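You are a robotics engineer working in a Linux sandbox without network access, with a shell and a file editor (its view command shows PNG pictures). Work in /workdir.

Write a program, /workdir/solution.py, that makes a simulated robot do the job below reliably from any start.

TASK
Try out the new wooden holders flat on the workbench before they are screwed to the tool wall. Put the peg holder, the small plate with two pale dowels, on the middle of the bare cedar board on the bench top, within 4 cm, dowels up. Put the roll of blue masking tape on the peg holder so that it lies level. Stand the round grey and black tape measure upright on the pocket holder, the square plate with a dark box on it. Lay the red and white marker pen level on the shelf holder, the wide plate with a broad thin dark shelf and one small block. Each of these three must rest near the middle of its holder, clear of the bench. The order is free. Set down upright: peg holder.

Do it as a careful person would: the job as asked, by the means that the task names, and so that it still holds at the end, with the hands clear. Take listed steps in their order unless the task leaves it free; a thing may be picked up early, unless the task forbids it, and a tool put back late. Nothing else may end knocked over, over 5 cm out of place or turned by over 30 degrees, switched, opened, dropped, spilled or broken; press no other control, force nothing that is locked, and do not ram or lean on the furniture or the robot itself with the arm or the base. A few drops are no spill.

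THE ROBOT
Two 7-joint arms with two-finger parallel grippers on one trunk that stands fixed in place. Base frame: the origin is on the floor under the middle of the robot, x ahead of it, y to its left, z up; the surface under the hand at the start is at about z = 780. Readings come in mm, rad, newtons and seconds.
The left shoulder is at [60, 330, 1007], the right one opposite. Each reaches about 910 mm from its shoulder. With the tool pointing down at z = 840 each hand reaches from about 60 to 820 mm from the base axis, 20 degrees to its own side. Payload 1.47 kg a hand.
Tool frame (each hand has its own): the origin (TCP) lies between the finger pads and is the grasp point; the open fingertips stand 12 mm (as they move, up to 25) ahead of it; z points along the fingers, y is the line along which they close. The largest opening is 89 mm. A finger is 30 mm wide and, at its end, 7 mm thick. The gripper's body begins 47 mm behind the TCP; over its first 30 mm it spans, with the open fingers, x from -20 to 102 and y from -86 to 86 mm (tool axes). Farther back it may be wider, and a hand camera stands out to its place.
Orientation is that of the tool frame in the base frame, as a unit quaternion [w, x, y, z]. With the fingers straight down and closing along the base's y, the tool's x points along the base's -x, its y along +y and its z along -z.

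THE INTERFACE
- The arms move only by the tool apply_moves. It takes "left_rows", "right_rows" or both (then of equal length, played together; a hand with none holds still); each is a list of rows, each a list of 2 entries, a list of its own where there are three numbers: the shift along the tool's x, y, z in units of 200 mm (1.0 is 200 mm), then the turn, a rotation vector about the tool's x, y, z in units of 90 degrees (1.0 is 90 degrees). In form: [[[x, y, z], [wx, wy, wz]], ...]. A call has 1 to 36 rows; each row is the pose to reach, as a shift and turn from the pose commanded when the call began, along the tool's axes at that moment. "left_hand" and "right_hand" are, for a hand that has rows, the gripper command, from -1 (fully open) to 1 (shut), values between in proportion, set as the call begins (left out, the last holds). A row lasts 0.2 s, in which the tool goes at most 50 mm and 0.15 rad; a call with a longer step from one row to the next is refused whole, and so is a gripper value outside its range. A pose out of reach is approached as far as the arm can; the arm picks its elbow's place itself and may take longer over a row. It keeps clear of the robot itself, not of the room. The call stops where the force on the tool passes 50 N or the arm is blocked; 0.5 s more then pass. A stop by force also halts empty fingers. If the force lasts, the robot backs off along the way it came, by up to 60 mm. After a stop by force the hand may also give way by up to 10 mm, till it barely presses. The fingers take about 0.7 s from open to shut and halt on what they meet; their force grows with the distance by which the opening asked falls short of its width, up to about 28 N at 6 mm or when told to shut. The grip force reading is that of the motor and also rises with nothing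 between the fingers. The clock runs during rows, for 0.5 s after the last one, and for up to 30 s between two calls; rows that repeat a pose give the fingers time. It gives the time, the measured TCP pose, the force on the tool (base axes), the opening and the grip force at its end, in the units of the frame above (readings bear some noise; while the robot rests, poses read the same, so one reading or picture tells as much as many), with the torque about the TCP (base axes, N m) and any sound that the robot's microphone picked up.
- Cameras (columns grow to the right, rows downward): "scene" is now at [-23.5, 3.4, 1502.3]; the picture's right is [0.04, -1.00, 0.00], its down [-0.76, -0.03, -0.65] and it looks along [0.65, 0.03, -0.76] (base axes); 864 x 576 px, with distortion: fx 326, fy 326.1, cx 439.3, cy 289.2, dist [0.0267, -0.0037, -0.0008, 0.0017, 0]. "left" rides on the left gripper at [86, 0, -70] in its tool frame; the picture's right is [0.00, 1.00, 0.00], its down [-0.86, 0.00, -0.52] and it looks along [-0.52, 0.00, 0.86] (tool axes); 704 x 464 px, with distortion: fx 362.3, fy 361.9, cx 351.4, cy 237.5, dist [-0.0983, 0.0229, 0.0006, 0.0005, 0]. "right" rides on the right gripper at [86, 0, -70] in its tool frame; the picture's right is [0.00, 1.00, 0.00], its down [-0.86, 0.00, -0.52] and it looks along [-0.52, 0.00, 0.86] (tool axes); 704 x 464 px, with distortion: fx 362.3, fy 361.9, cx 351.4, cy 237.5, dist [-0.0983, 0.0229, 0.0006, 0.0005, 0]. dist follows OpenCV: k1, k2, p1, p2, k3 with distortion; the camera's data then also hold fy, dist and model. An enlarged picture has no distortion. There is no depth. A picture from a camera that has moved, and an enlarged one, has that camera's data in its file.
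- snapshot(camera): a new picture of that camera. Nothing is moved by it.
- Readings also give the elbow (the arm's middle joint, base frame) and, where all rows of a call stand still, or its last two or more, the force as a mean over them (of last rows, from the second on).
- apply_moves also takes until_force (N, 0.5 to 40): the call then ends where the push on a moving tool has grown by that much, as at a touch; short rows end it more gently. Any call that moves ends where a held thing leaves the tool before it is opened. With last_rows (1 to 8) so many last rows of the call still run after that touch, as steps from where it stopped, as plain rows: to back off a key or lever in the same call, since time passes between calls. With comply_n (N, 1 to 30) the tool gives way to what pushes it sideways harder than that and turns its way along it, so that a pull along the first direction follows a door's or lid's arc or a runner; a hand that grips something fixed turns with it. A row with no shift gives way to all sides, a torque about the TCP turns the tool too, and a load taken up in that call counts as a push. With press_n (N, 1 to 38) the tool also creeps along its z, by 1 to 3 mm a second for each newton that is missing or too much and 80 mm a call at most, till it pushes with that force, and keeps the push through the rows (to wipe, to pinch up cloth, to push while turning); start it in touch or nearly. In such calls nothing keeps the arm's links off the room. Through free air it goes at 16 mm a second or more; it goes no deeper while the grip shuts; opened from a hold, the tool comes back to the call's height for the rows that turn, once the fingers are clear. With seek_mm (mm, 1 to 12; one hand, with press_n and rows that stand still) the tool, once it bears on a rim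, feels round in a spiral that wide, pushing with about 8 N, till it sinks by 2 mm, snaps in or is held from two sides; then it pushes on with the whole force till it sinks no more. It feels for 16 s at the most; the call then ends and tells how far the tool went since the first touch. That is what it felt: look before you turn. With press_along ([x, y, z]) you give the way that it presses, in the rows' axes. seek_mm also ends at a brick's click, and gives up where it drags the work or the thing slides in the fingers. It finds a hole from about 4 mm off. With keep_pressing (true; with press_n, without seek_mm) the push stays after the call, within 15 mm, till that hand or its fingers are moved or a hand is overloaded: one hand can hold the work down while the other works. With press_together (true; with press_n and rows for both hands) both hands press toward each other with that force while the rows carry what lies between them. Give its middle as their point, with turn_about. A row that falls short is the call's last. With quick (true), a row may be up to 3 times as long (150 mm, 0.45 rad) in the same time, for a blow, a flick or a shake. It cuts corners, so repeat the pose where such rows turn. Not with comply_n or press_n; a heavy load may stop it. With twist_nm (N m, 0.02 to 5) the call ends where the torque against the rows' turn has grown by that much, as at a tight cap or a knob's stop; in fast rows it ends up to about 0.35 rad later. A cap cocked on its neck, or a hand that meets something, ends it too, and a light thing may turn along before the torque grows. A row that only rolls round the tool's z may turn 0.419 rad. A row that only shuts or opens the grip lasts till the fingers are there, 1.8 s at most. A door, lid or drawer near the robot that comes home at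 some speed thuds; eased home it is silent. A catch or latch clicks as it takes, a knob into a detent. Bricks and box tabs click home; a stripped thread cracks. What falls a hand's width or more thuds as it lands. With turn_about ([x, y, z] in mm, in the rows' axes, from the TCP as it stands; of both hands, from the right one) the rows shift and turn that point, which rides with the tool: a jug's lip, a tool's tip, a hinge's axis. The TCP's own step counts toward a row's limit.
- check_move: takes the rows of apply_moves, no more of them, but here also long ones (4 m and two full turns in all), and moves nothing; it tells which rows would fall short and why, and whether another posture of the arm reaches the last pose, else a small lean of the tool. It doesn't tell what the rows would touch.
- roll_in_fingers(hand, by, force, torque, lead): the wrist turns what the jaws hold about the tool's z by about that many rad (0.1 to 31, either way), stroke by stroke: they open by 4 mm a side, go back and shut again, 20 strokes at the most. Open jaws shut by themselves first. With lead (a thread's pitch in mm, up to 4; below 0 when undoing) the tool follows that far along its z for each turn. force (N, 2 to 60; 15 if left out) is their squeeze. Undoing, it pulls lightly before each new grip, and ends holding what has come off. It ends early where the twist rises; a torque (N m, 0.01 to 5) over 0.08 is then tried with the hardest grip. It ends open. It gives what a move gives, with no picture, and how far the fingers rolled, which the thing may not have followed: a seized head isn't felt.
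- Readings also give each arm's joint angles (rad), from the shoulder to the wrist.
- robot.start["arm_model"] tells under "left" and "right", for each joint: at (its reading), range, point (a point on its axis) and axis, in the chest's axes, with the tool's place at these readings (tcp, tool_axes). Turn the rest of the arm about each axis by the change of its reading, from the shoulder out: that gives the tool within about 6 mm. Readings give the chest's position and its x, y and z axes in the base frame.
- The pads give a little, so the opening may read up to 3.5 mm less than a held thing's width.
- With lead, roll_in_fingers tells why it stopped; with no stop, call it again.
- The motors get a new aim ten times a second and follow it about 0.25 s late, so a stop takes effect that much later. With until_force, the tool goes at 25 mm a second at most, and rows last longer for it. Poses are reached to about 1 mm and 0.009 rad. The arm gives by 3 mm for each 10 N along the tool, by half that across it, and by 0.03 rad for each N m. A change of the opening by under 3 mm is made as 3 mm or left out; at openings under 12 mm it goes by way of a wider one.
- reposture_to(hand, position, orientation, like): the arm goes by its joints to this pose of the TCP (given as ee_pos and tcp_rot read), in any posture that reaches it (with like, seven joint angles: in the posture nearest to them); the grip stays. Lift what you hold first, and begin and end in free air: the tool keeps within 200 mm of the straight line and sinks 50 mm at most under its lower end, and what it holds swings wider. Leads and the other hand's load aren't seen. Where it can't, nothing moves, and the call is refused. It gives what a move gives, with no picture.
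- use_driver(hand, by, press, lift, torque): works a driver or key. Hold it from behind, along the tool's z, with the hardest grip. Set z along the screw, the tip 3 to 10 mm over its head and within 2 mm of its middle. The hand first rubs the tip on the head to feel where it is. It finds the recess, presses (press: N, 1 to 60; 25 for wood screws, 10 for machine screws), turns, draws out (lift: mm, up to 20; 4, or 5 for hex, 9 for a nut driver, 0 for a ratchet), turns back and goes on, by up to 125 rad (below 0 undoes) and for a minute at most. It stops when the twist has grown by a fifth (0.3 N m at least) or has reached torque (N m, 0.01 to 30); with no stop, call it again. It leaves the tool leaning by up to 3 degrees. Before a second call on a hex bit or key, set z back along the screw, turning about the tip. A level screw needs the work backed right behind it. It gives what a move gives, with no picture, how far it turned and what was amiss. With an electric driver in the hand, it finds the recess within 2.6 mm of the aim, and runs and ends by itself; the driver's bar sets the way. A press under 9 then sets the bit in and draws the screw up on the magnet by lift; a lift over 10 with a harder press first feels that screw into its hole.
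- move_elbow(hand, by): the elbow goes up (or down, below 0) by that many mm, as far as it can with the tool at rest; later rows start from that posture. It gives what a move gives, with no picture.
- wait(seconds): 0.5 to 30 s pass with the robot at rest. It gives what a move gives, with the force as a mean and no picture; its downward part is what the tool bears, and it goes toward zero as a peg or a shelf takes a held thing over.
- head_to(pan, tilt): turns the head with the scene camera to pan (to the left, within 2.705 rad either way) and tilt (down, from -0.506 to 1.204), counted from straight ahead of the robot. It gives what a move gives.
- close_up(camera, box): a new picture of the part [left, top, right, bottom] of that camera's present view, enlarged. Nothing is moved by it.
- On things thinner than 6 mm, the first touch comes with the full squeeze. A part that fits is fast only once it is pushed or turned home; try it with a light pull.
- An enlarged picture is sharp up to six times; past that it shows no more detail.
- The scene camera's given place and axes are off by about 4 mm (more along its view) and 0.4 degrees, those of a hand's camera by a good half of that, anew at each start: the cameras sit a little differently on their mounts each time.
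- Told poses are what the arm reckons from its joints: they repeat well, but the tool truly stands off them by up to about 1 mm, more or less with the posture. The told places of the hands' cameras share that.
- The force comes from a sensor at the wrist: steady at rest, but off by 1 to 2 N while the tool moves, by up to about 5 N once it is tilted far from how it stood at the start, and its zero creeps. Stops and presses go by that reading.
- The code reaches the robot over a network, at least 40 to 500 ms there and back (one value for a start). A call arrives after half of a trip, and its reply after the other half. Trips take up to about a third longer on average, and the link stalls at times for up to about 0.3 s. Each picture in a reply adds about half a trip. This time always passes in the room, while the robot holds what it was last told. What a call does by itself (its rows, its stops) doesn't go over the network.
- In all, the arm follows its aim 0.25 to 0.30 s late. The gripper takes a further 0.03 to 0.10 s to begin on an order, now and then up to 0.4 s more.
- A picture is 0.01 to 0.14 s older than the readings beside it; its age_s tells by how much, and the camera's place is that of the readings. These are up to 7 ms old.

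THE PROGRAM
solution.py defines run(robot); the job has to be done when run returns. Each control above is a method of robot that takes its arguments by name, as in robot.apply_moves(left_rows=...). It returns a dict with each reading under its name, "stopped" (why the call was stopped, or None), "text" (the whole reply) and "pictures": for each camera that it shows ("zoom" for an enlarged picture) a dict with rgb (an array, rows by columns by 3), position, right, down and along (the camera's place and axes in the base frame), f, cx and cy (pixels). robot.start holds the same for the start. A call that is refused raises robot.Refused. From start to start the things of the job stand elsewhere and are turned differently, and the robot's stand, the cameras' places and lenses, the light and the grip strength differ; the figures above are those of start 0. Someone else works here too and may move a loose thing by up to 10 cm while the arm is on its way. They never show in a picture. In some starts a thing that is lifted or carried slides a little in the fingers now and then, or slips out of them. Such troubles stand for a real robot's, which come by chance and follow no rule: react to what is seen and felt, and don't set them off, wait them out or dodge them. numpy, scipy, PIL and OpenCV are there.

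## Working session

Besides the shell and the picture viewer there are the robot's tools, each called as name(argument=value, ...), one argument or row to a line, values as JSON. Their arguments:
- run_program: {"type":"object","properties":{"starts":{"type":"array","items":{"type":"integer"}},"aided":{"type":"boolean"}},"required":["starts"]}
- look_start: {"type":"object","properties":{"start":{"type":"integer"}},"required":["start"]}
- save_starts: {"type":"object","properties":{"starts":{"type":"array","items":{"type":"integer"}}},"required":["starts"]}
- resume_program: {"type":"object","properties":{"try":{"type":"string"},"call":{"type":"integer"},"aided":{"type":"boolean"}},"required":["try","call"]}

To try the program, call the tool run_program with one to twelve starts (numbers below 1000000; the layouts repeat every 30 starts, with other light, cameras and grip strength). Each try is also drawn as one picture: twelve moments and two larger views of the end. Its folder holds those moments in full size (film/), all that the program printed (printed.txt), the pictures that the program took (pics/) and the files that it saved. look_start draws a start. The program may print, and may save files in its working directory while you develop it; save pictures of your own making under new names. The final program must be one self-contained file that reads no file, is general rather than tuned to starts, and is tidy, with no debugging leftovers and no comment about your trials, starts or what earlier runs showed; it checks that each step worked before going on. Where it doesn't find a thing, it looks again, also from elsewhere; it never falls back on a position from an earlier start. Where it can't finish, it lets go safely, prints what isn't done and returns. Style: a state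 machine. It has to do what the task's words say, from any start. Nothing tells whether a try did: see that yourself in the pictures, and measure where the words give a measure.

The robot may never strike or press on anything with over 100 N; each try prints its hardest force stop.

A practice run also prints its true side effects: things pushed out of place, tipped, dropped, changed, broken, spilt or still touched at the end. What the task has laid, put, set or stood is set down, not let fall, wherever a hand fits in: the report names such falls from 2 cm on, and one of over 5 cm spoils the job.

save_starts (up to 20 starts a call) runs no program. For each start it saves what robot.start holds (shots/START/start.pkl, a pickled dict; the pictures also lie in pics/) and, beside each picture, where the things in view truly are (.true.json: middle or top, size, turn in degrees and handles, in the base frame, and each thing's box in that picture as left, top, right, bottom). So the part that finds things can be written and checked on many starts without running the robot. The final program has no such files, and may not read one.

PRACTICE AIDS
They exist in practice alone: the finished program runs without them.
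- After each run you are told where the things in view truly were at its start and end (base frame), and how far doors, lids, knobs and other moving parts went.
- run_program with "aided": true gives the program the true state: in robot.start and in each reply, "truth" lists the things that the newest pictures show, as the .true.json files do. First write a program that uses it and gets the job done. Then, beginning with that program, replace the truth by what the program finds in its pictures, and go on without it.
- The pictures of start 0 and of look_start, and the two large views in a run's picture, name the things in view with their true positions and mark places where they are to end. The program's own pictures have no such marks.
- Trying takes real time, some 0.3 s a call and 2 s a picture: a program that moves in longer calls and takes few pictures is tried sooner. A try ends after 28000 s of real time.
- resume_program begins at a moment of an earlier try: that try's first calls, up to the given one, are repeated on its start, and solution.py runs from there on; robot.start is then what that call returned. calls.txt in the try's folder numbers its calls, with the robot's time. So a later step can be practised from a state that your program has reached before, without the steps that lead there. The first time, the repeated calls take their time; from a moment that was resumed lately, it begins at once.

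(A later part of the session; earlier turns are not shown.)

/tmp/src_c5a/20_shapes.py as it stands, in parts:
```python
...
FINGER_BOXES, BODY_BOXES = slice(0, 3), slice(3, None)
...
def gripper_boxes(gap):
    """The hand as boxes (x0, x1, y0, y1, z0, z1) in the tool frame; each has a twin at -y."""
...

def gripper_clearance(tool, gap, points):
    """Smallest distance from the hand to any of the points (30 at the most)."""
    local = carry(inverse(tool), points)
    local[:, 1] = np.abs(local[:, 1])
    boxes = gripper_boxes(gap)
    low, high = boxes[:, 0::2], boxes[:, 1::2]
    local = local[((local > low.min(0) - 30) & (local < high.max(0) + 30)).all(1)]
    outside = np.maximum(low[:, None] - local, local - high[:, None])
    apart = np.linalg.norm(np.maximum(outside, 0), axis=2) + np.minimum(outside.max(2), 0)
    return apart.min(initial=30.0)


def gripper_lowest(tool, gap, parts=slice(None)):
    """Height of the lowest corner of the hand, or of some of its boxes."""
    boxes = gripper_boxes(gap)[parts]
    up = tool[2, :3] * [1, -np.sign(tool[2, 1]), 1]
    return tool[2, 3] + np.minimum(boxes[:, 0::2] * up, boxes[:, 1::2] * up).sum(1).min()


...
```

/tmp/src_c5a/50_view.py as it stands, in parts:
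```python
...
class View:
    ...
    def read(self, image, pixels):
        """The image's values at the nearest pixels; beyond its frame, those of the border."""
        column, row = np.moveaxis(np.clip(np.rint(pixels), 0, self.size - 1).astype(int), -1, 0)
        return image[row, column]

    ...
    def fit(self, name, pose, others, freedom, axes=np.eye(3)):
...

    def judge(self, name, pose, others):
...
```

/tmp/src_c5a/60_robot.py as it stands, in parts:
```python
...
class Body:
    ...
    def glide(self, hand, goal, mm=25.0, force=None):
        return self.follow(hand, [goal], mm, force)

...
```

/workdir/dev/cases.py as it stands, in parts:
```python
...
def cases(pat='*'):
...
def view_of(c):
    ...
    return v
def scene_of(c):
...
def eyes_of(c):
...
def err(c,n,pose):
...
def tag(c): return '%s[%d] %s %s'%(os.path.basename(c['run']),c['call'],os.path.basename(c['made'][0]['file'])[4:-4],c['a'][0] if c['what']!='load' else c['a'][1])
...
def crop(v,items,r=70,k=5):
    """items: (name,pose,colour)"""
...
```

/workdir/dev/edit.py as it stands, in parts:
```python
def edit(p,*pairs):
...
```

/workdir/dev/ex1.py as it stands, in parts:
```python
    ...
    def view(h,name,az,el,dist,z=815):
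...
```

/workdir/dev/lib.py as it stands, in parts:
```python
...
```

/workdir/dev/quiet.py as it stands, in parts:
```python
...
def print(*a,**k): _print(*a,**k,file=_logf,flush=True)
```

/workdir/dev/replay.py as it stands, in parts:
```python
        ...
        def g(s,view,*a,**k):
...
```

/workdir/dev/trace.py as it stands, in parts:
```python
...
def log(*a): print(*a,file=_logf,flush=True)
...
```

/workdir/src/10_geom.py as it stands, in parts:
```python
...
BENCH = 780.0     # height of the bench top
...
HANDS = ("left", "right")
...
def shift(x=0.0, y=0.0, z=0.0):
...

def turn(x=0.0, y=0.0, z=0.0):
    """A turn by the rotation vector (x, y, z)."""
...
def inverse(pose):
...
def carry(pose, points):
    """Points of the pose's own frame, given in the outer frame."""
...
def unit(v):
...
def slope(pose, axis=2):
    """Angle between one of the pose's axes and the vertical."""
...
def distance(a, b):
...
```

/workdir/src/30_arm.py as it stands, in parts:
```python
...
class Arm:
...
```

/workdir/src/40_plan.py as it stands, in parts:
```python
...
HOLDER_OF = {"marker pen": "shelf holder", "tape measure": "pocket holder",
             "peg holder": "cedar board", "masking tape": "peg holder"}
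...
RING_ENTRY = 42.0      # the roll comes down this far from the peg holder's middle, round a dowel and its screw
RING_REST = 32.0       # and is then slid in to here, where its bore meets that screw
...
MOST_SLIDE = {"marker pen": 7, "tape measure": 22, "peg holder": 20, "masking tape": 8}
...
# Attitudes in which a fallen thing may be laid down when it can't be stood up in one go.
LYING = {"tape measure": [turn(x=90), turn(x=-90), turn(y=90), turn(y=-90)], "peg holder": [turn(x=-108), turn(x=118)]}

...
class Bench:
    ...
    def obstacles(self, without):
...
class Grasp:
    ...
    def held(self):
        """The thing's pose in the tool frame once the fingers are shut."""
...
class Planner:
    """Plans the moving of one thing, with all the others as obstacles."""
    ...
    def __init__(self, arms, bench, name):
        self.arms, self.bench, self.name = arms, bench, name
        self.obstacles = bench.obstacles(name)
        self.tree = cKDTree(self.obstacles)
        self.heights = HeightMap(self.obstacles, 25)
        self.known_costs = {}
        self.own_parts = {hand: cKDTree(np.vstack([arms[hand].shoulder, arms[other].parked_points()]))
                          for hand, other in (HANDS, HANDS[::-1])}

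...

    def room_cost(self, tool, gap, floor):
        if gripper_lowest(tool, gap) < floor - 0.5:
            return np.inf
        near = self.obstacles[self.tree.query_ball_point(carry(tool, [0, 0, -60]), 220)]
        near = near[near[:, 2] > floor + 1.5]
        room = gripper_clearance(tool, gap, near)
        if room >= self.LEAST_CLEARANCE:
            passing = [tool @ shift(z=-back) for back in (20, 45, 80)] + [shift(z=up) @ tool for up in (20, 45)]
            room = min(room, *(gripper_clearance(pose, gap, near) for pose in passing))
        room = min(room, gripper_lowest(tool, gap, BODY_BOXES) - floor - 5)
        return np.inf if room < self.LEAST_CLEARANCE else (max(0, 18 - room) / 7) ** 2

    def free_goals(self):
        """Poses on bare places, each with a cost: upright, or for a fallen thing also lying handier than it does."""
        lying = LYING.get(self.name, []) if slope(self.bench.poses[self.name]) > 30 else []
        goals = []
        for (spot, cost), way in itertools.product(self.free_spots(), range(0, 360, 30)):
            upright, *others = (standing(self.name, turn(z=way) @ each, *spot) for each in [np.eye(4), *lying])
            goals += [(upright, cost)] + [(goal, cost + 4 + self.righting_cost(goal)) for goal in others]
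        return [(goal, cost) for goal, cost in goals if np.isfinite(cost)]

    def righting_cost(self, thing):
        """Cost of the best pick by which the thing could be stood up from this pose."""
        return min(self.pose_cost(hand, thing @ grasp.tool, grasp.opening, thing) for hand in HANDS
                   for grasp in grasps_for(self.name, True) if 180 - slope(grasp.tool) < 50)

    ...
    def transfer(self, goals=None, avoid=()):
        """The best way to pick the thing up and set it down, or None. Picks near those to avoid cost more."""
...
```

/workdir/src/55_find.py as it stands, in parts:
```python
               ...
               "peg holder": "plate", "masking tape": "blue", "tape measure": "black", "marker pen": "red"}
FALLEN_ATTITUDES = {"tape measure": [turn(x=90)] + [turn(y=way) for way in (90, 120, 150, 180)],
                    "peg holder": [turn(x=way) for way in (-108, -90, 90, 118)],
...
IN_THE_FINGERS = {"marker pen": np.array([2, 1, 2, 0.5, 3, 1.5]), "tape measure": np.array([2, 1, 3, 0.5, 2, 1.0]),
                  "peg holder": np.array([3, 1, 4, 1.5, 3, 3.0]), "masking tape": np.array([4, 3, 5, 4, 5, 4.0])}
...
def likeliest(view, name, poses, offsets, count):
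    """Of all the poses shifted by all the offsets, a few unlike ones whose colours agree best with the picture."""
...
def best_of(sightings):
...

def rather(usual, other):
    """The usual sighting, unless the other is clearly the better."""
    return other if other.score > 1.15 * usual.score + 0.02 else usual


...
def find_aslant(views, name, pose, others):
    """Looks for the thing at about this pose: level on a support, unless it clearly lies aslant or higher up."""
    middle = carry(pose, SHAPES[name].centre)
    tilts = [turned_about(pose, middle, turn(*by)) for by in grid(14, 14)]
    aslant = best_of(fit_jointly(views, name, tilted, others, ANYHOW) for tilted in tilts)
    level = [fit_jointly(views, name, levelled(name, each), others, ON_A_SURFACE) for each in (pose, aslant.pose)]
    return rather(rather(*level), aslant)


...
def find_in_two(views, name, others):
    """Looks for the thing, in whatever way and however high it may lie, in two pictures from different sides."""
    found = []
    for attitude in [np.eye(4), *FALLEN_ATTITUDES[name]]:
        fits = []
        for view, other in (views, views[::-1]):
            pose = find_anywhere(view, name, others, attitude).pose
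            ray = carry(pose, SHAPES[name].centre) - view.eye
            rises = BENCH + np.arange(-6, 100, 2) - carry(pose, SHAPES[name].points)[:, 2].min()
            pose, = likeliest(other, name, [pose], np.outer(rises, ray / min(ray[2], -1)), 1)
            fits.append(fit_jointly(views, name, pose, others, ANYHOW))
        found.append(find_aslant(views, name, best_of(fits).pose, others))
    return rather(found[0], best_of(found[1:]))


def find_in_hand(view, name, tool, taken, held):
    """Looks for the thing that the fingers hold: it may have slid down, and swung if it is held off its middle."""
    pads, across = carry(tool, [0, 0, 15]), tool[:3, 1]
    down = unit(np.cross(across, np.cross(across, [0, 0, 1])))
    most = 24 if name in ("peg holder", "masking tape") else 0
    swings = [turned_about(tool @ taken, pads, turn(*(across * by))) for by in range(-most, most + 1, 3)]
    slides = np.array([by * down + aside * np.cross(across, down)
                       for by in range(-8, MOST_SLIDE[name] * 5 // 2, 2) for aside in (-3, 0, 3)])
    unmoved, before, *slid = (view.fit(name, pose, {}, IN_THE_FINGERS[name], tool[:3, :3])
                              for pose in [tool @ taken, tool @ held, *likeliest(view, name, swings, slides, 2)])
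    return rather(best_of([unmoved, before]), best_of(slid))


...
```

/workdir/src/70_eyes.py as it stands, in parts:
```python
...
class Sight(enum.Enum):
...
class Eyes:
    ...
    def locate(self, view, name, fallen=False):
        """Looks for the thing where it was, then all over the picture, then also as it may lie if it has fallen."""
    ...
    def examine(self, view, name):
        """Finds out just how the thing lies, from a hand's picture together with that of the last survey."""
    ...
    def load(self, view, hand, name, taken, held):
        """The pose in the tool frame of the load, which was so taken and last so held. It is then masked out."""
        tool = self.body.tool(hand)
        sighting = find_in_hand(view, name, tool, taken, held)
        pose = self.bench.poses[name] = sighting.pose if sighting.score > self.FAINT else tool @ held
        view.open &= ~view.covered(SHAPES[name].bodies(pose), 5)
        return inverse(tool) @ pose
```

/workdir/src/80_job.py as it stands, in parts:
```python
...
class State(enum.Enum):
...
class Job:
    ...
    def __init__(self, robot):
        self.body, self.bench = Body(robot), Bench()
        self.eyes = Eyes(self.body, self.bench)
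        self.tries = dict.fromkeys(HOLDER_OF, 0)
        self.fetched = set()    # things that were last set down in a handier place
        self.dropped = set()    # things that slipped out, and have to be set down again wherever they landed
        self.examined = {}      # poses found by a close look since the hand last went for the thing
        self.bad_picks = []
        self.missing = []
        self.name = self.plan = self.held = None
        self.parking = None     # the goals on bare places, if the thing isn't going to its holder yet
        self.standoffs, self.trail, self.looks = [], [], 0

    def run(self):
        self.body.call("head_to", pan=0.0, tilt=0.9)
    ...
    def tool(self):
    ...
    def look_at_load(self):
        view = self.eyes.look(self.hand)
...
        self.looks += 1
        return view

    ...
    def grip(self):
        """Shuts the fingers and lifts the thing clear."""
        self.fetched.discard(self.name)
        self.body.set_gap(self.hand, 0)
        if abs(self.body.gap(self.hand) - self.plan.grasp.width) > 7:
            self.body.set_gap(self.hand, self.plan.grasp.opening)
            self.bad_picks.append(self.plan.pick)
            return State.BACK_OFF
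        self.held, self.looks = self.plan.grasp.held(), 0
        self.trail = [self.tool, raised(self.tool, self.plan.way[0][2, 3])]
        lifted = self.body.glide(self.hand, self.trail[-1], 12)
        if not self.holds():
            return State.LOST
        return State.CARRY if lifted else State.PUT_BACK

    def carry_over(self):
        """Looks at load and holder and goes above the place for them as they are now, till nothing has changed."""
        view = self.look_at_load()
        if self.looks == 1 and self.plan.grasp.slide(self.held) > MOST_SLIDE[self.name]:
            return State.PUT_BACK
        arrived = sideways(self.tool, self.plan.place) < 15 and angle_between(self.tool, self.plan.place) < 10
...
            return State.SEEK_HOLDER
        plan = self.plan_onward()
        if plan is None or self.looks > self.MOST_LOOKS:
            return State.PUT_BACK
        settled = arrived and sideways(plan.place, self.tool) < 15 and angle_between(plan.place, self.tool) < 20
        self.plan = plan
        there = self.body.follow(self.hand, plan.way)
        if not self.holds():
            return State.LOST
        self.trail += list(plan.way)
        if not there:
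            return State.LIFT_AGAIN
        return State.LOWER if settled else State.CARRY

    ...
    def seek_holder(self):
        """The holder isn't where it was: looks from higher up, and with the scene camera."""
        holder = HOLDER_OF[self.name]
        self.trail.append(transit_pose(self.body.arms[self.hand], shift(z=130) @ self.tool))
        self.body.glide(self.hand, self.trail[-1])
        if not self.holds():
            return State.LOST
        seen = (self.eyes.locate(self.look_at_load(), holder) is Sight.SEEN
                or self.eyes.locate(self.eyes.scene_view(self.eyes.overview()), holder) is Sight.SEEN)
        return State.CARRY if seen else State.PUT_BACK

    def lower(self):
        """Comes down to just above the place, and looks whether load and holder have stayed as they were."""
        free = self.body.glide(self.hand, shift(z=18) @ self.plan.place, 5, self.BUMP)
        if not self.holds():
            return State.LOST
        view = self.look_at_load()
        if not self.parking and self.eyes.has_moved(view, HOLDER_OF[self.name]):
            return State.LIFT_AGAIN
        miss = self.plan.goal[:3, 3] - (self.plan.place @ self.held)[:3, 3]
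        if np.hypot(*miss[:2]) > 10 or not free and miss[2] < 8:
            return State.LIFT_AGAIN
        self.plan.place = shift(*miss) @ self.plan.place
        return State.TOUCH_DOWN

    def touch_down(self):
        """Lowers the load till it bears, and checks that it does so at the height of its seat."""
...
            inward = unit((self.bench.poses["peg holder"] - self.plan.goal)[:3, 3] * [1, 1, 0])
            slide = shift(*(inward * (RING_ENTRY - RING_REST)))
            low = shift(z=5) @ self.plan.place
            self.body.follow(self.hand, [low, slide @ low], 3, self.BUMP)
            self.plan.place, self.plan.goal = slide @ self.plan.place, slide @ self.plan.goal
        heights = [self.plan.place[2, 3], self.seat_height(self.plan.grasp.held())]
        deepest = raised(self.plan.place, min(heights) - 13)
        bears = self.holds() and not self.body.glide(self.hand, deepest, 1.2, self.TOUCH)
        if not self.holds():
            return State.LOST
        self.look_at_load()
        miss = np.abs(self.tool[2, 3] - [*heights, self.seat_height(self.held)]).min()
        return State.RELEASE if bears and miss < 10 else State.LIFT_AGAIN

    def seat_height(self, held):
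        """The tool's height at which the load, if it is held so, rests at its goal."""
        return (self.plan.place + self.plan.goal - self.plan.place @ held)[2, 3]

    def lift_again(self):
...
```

```bash
cd /workdir && grep -h " held " runs/015_*/log.txt | grep -v ERRBIG | awk '{print $3}' | sort -n | uniq -c | tr '\n' ';'; ls -d runs/015_start37 runs/015_start42 runs/015_start8 runs/015_start40 | xargs -P2 -n1 env OMP_NUM_THREADS=1 python3 dev/replay.py | grep runs; cat > /tmp/a.py <<'E'
exec(open('/workdir/dev/cases.py').read())
rows=[]
n='tape measure'
for pat,calls in (('015_start37',(15,21,28)),('015_start8',(15,)),('015_start42',(31,)),('015_start40',(15,))):
  for c in cases(pat):
    if c['what']=='load' and c['call'] in calls:
        v=view_of(c); p=c['after'][n]; g=v.judge(n,p,{}); print(tag(c),'%.2f %.2f %.2f'%(g.colour,g.edges,g.in_view))
        rows.append(crop(v,[(n,p,(255,0,255))],200,1))
while len(rows)<6: rows.append(rows[0]*0)
cv2.imwrite('/workdir/v/a.png',np.vstack([np.hstack(rows[:3]),np.hstack(rows[3:])]))
E
python3 /tmp/a.py
```

```text
      3 stopped;      1 0.03;      1 0.24;      4 0.25;      4 0.26;      7 0.27;      3 0.28;      8 0.29;      3 0.30;      3 0.31;      2 0.32;      1 0.34;      1 0.35;      2 0.36;      2 0.38;      2 0.39;      2 0.42;      3 0.43;      2 0.44;      1 0.46;      2 0.47;      4 0.52;      2 0.53;      2 0.54;      2 0.55;      3 0.56;      1 0.58;      1 0.59;      1 0.60;      2 0.61;      1 0.66;      1 0.70;/workdir/runs/015_start37 32
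/workdir/runs/015_start40 43
/workdir/runs/015_start8 39
/workdir/runs/015_start42 205
015_start37[15] right tape measure 0.87 0.76 0.21
015_start37[21] right tape measure 0.96 0.40 0.66
015_start37[28] right tape measure 0.94 0.74 0.64
015_start8[15] right tape measure 1.00 0.66 0.56
015_start42[31] right tape measure 0.94 0.81 0.19
015_start40[15] right tape measure 0.84 0.76 0.21
```

View /workdir/v/a.png

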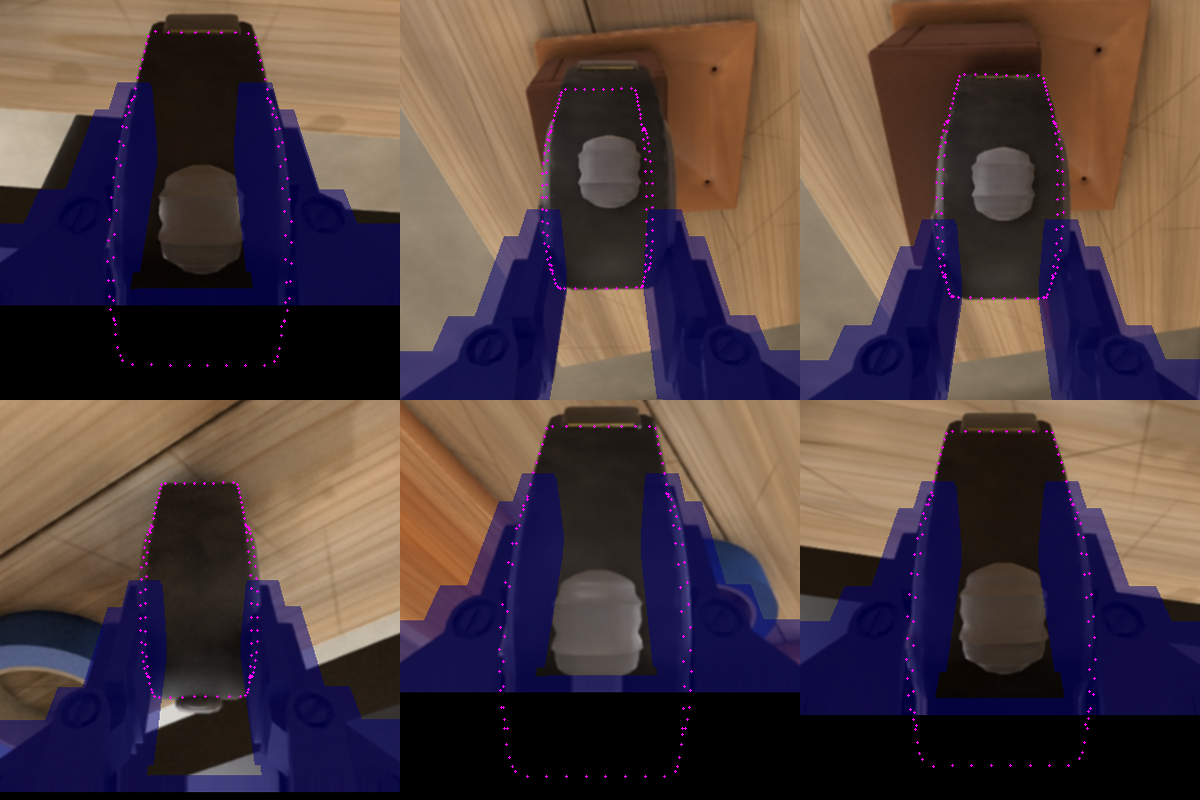

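```bash
cd /workdir && cat > /tmp/e.py <<'E'
exec(open('/workdir/dev/edit.py').read())
edit('/workdir/src/20_shapes.py',
('''def gripper_clearance(tool, gap, points):
    """Smallest distance from the hand to any of the points (30 at the most)."""''','''def gripper_clearance(tool, gap, points, parts=slice(None)):
    """Smallest distance from the hand, or from some of its boxes, to any of the points (30 at the most)."""'''),
('''    boxes = gripper_boxes(gap)
    low, high''','''    boxes = gripper_boxes(gap)[parts]
    low, high'''))
edit('/workdir/src/40_plan.py',
('''LYING = {"tape measure": [turn(x=90), turn(x=-90), turn(y=90), turn(y=-90)], "peg holder": [turn(x=-108), turn(x=118)]}''',
'''LYING = {"tape measure": [turn(x=90), turn(x=-90), turn(y=102), turn(y=-102)],
         "peg holder": [turn(x=-108), turn(x=118)]}'''),
(('''    def room_cost(self''','''    def free_goals'''),'''    def room_cost(self, tool, gap, floor):
        """The fingers may come right down to the floor, on which the thing stands; all else keeps its distance."""
        room = gripper_lowest(tool, gap, BODY_BOXES) - BENCH - 5
        if room < self.LEAST_CLEARANCE or gripper_lowest(tool, gap, FINGER_BOXES) < floor - 0.5:
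            return np.inf
        near = self.obstacles[self.tree.query_ball_point(carry(tool, [0, 0, -60]), 220)]
        high, low = near[near[:, 2] > floor + 1.5], near[near[:, 2] <= floor + 1.5]
        room = min(room, gripper_clearance(tool, gap, high), gripper_clearance(tool, gap, low, BODY_BOXES) - 5)
        if room >= self.LEAST_CLEARANCE:
            passing = [tool @ shift(z=-back) for back in (20, 45, 80)] + [shift(z=up) @ tool for up in (20, 45)]
            room = min(room, *(gripper_clearance(pose, gap, high) for pose in passing))
        return np.inf if room < self.LEAST_CLEARANCE else (max(0, 18 - room) / 7) ** 2

'''),
('''if 180 - slope(grasp.tool) < 50)''','''if 180 - slope(grasp.tool) < 62)'''),
)
edit('/workdir/src/55_find.py',
('''[turn(y=way) for way in (90, 120, 150, 180)]''','''[turn(y=way) for way in (102, 128, 154, 180)]'''),
('''def rather(usual, other):
    """The usual sighting, unless the other is clearly the better."""
    return other if other.score > 1.15 * usual.score + 0.02 else usual
''','''def rather(usual, other, by=1.15):
    """The usual sighting, unless the other is clearly the better."""
    return other if other.score > by * usual.score + 0.02 else usual
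'''),
('''    return rather(rather(*level), aslant)
''','''    return rather(rather(*level), aslant, 1.15 if len(views) == 1 else 1.05)
'''),
('''    return rather(found[0], best_of(found[1:]))
''','''    return rather(found[0], best_of(found[1:]), 1.0)
'''),
('''range(-8, MOST_SLIDE[name] * 5 // 2, 2)''','''range(-8, 3 * MOST_SLIDE[name], 2)'''),
('''    unmoved, before, *slid = (view.fit(name, pose, {}, IN_THE_FINGERS[name], tool[:3, :3])
                              for pose in [tool @ taken, tool @ held, *likeliest(view, name, swings, slides, 2)])
''','''    fits = (view.fit(name, pose, {}, IN_THE_FINGERS[name], tool[:3, :3])
            for pose in [tool @ taken, tool @ held, *likeliest(view, name, swings, slides, 2)])
    unmoved, before, *slid = (replace(each, in_view=3 * each.in_view) for each in fits)    # the fingers hide much
'''),
)
edit('/workdir/src/70_eyes.py',
('''        """The pose in the tool frame of the load, which was so taken and last so held. It is then masked out."""
''','''        """The pose in the tool frame of the load, which was so taken and last so held, and whether it is seen
        there. The load is then masked in the view."""
'''),
('''        pose = self.bench.poses[name] = sighting.pose if sighting.score > self.FAINT else tool @ held
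''','''        seen = sighting.score > self.FAINT
        pose = self.bench.poses[name] = sighting.pose if seen else tool @ held
'''),
('''        return inverse(tool) @ pose
''','''        return inverse(tool) @ pose, seen
'''))
edit('/workdir/src/80_job.py',
('''        self.held = self.eyes.load(view, self.hand, self.name, self.plan.grasp.held(), self.held)
''','''        self.held, self.load_seen = self.eyes.load(view, self.hand, self.name, self.plan.grasp.held(), self.held)
'''),
('''        self.standoffs, self.trail, self.looks = [], [], 0
''','''        self.standoffs, self.trail, self.looks = [], [], 0
        self.load_seen = self.holder_sought = False
'''),
('''        self.held, self.looks = self.plan.grasp.held(), 0
''','''        self.held, self.looks, self.holder_sought = self.plan.grasp.held(), 0, False
'''),
('''        if arrived and not self.parking and self.eyes.locate(view, HOLDER_OF[self.name]) is Sight.GONE:
            return State.SEEK_HOLDER
''','''        if arrived and not self.parking:
            if self.eyes.locate(view, HOLDER_OF[self.name]) is Sight.GONE and not self.holder_sought:
                return State.SEEK_HOLDER
'''),
('''        holder = HOLDER_OF[self.name]
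        self.trail.append(''','''        holder, self.holder_sought = HOLDER_OF[self.name], True
        self.trail.append('''),
('''        free = self.body.glide(self.hand, shift(z=18) @ self.plan.place, 5, self.BUMP)
''','''        self.body.glide(self.hand, shift(z=18) @ self.plan.place, 5, self.BUMP)
'''),
('''        if np.hypot(*miss[:2]) > 10 or not free and miss[2] < 8:
''','''        if np.hypot(*miss[:2]) > 10:
'''),
(('''        if self.name == "masking tape" and not self.parking:''','''        heights = '''),'''        if self.name == "masking tape" and not self.parking:
            inward = unit((self.bench.poses["peg holder"] - self.plan.goal)[:3, 3] * [1, 1, 0])
            slide, low = shift(*(inward * (RING_ENTRY - RING_REST))), shift(z=5) @ self.plan.place
            if not self.body.glide(self.hand, low, 3, self.BUMP) and self.tool[2, 3] > low[2, 3] + 8:
                return State.LIFT_AGAIN
            self.body.glide(self.hand, slide @ low, 3, self.BUMP)
            self.plan.place, self.plan.goal = slide @ self.plan.place, slide @ self.plan.goal
'''),
('''        return State.RELEASE if bears and miss < 10 else State.LIFT_AGAIN

    def seat_height(self, held):
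        """The tool's height at which the load, if it is held so, rests at its goal."""
        return (self.plan.place + self.plan.goal - self.plan.place @ held)[2, 3]
''','''        flat_seat = self.parking or self.name in ("tape measure", "peg holder")
        return State.RELEASE if bears and (miss < 10 or flat_seat and not self.load_seen) else State.LIFT_AGAIN

    def seat_height(self, held):
        """The tool's height at which the load, if it is held so, rests at its goal."""
        return self.plan.goal[2, 3] - self.plan.place[2, :3] @ held[:3, 3]
'''),
)
E
python3 /tmp/e.py && ./build.sh trace tumble && ls -d runs/015_start13 runs/015_start39 runs/015_start35 | xargs -P2 -n1 env OMP_NUM_THREADS=1 python3 dev/replay.py | grep runs; cat > /tmp/a.py <<'E'
exec(open('/workdir/dev/cases.py').read())
n='tape measure'
k=int(sys.argv[1])
cs=[c for c in cases('015*') if c['what']=='examine']
seen=set()
for i,c in enumerate(cs):
    key=(c['run'],tuple(np.round(np.array(c['truth'][n]['centre'])/8)))
    if key in seen: continue
    seen.add(key)
    if len(seen)%2!=k: continue
    st=pickle.load(open(c['run']+'/log.pkl','rb'))[0][3]
    arms={h:Arm(st['arm_model'][h],np.array(st['chest position'])) for h in HANDS}
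    e=eyes_of(c); e.scene=scene_of(c); t=time.time(); e.examine(view_of(c),n); p=e.bench.poses[n]; t1=time.time()
    P=Planner(arms,e.bench,n); pl=P.transfer(); how='direct'
    if pl is None: pl=P.transfer(P.free_goals()); how='park'
    print(tag(c),'tilt %.0f/%d err %.0f'%(slope(p),c['truth'][n]['tilt'],err(c,n,p)),how,pl and '%s cost %.1f lean %.0f->%.0f goal tilt %.0f'%(pl.hand,pl.cost,180-slope(pl.pick),180-slope(pl.place),slope(pl.goal)),'%.0fs %.0fs'%(t1-t,time.time()-t1),flush=True)
E
(OMP_NUM_THREADS=1 python3 /tmp/a.py 0 > /tmp/o0 & OMP_NUM_THREADS=1 python3 /tmp/a.py 1 > /tmp/o1; wait); cat /tmp/o0 /tmp/o1 | sort
```

```text
1949 solution.py
Still running in the background as job /tmp/bash_jobs.1000/454a344bb9f0 (pid 6888).
```

```bash
J=/tmp/bash_jobs.1000/454a344bb9f0; cat $J/rc 2>/dev/null; cat $J/stdout $J/stderr | tail -50; echo ---; cat /tmp/o0 /tmp/o1 2>/dev/null | wc -l; ps aux | grep python | head -5 | cut -c1-150
```

```text
0
1949 solution.py
/workdir/runs/015_start35 45
/workdir/runs/015_start39 43
/workdir/runs/015_start13 260
015_start13[118] right tape measure tilt 156/155 err 2 park left cost 8.9 lean 21->33 goal tilt 102 32s 2s
015_start13[147] right tape measure tilt 100/101 err 3 direct left cost 10.4 lean 40->60 goal tilt 0 33s 0s
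015_start13[174] right tape measure tilt 99/101 err 3 direct left cost 10.3 lean 39->60 goal tilt 0 34s 0s
015_start13[25] right tape measure tilt 104/103 err 2 direct left cost 10.7 lean 59->45 goal tilt 0 34s 0s
015_start13[311] right tape measure tilt 100/101 err 3 park left cost 7.6 lean 5->3 goal tilt 102 36s 3s
015_start13[396] right tape measure tilt 99/101 err 3 park left cost 7.6 lean 6->3 goal tilt 102 37s 3s
015_start13[73] right tape measure tilt 104/103 err 2 direct left cost 7.2 lean 44->60 goal tilt 0 32s 0s
015_start35[25] left tape measure tilt 90/90 err 4 direct right cost 7.5 lean 45->45 goal tilt 0 39s 0s
015_start39[25] right tape measure tilt 0/1 err 1 direct left cost 6.0 lean 35->35 goal tilt 0 32s 1s
015_start40[25] left tape measure tilt 0/1 err 1 direct left cost 6.0 lean 35->35 goal tilt 0 28s 0s
015_start42[20] right tape measure tilt 0/1 err 3 direct right cost 0.5 lean 0->0 goal tilt 0 33s 1s
015_start42[250] right tape measure tilt 101/101 err 3 park left cost 7.6 lean 4->3 goal tilt 102 29s 2s
015_start42[38] right tape measure tilt 0/1 err 3 direct right cost 0.4 lean 0->0 goal tilt 0 33s 1s
015_start42[59] right tape measure tilt 154/151 err 2 park right cost 8.9 lean 19->33 goal tilt 102 31s 2s
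015_start42[87] right tape measure tilt 101/101 err 4 direct right cost 7.8 lean 41->60 goal tilt 0 30s 0s
015_start8[27] left tape measure tilt 0/1 err 2 direct right cost 0.8 lean 0->0 goal tilt 0 29s 1s
015_start8[49] right tape measure tilt 102/101 err 2 park None 29s 1s
---
17
agent     7050  0.0  0.0   4320  2604 ?        S    00:07   0:00 grep python
```

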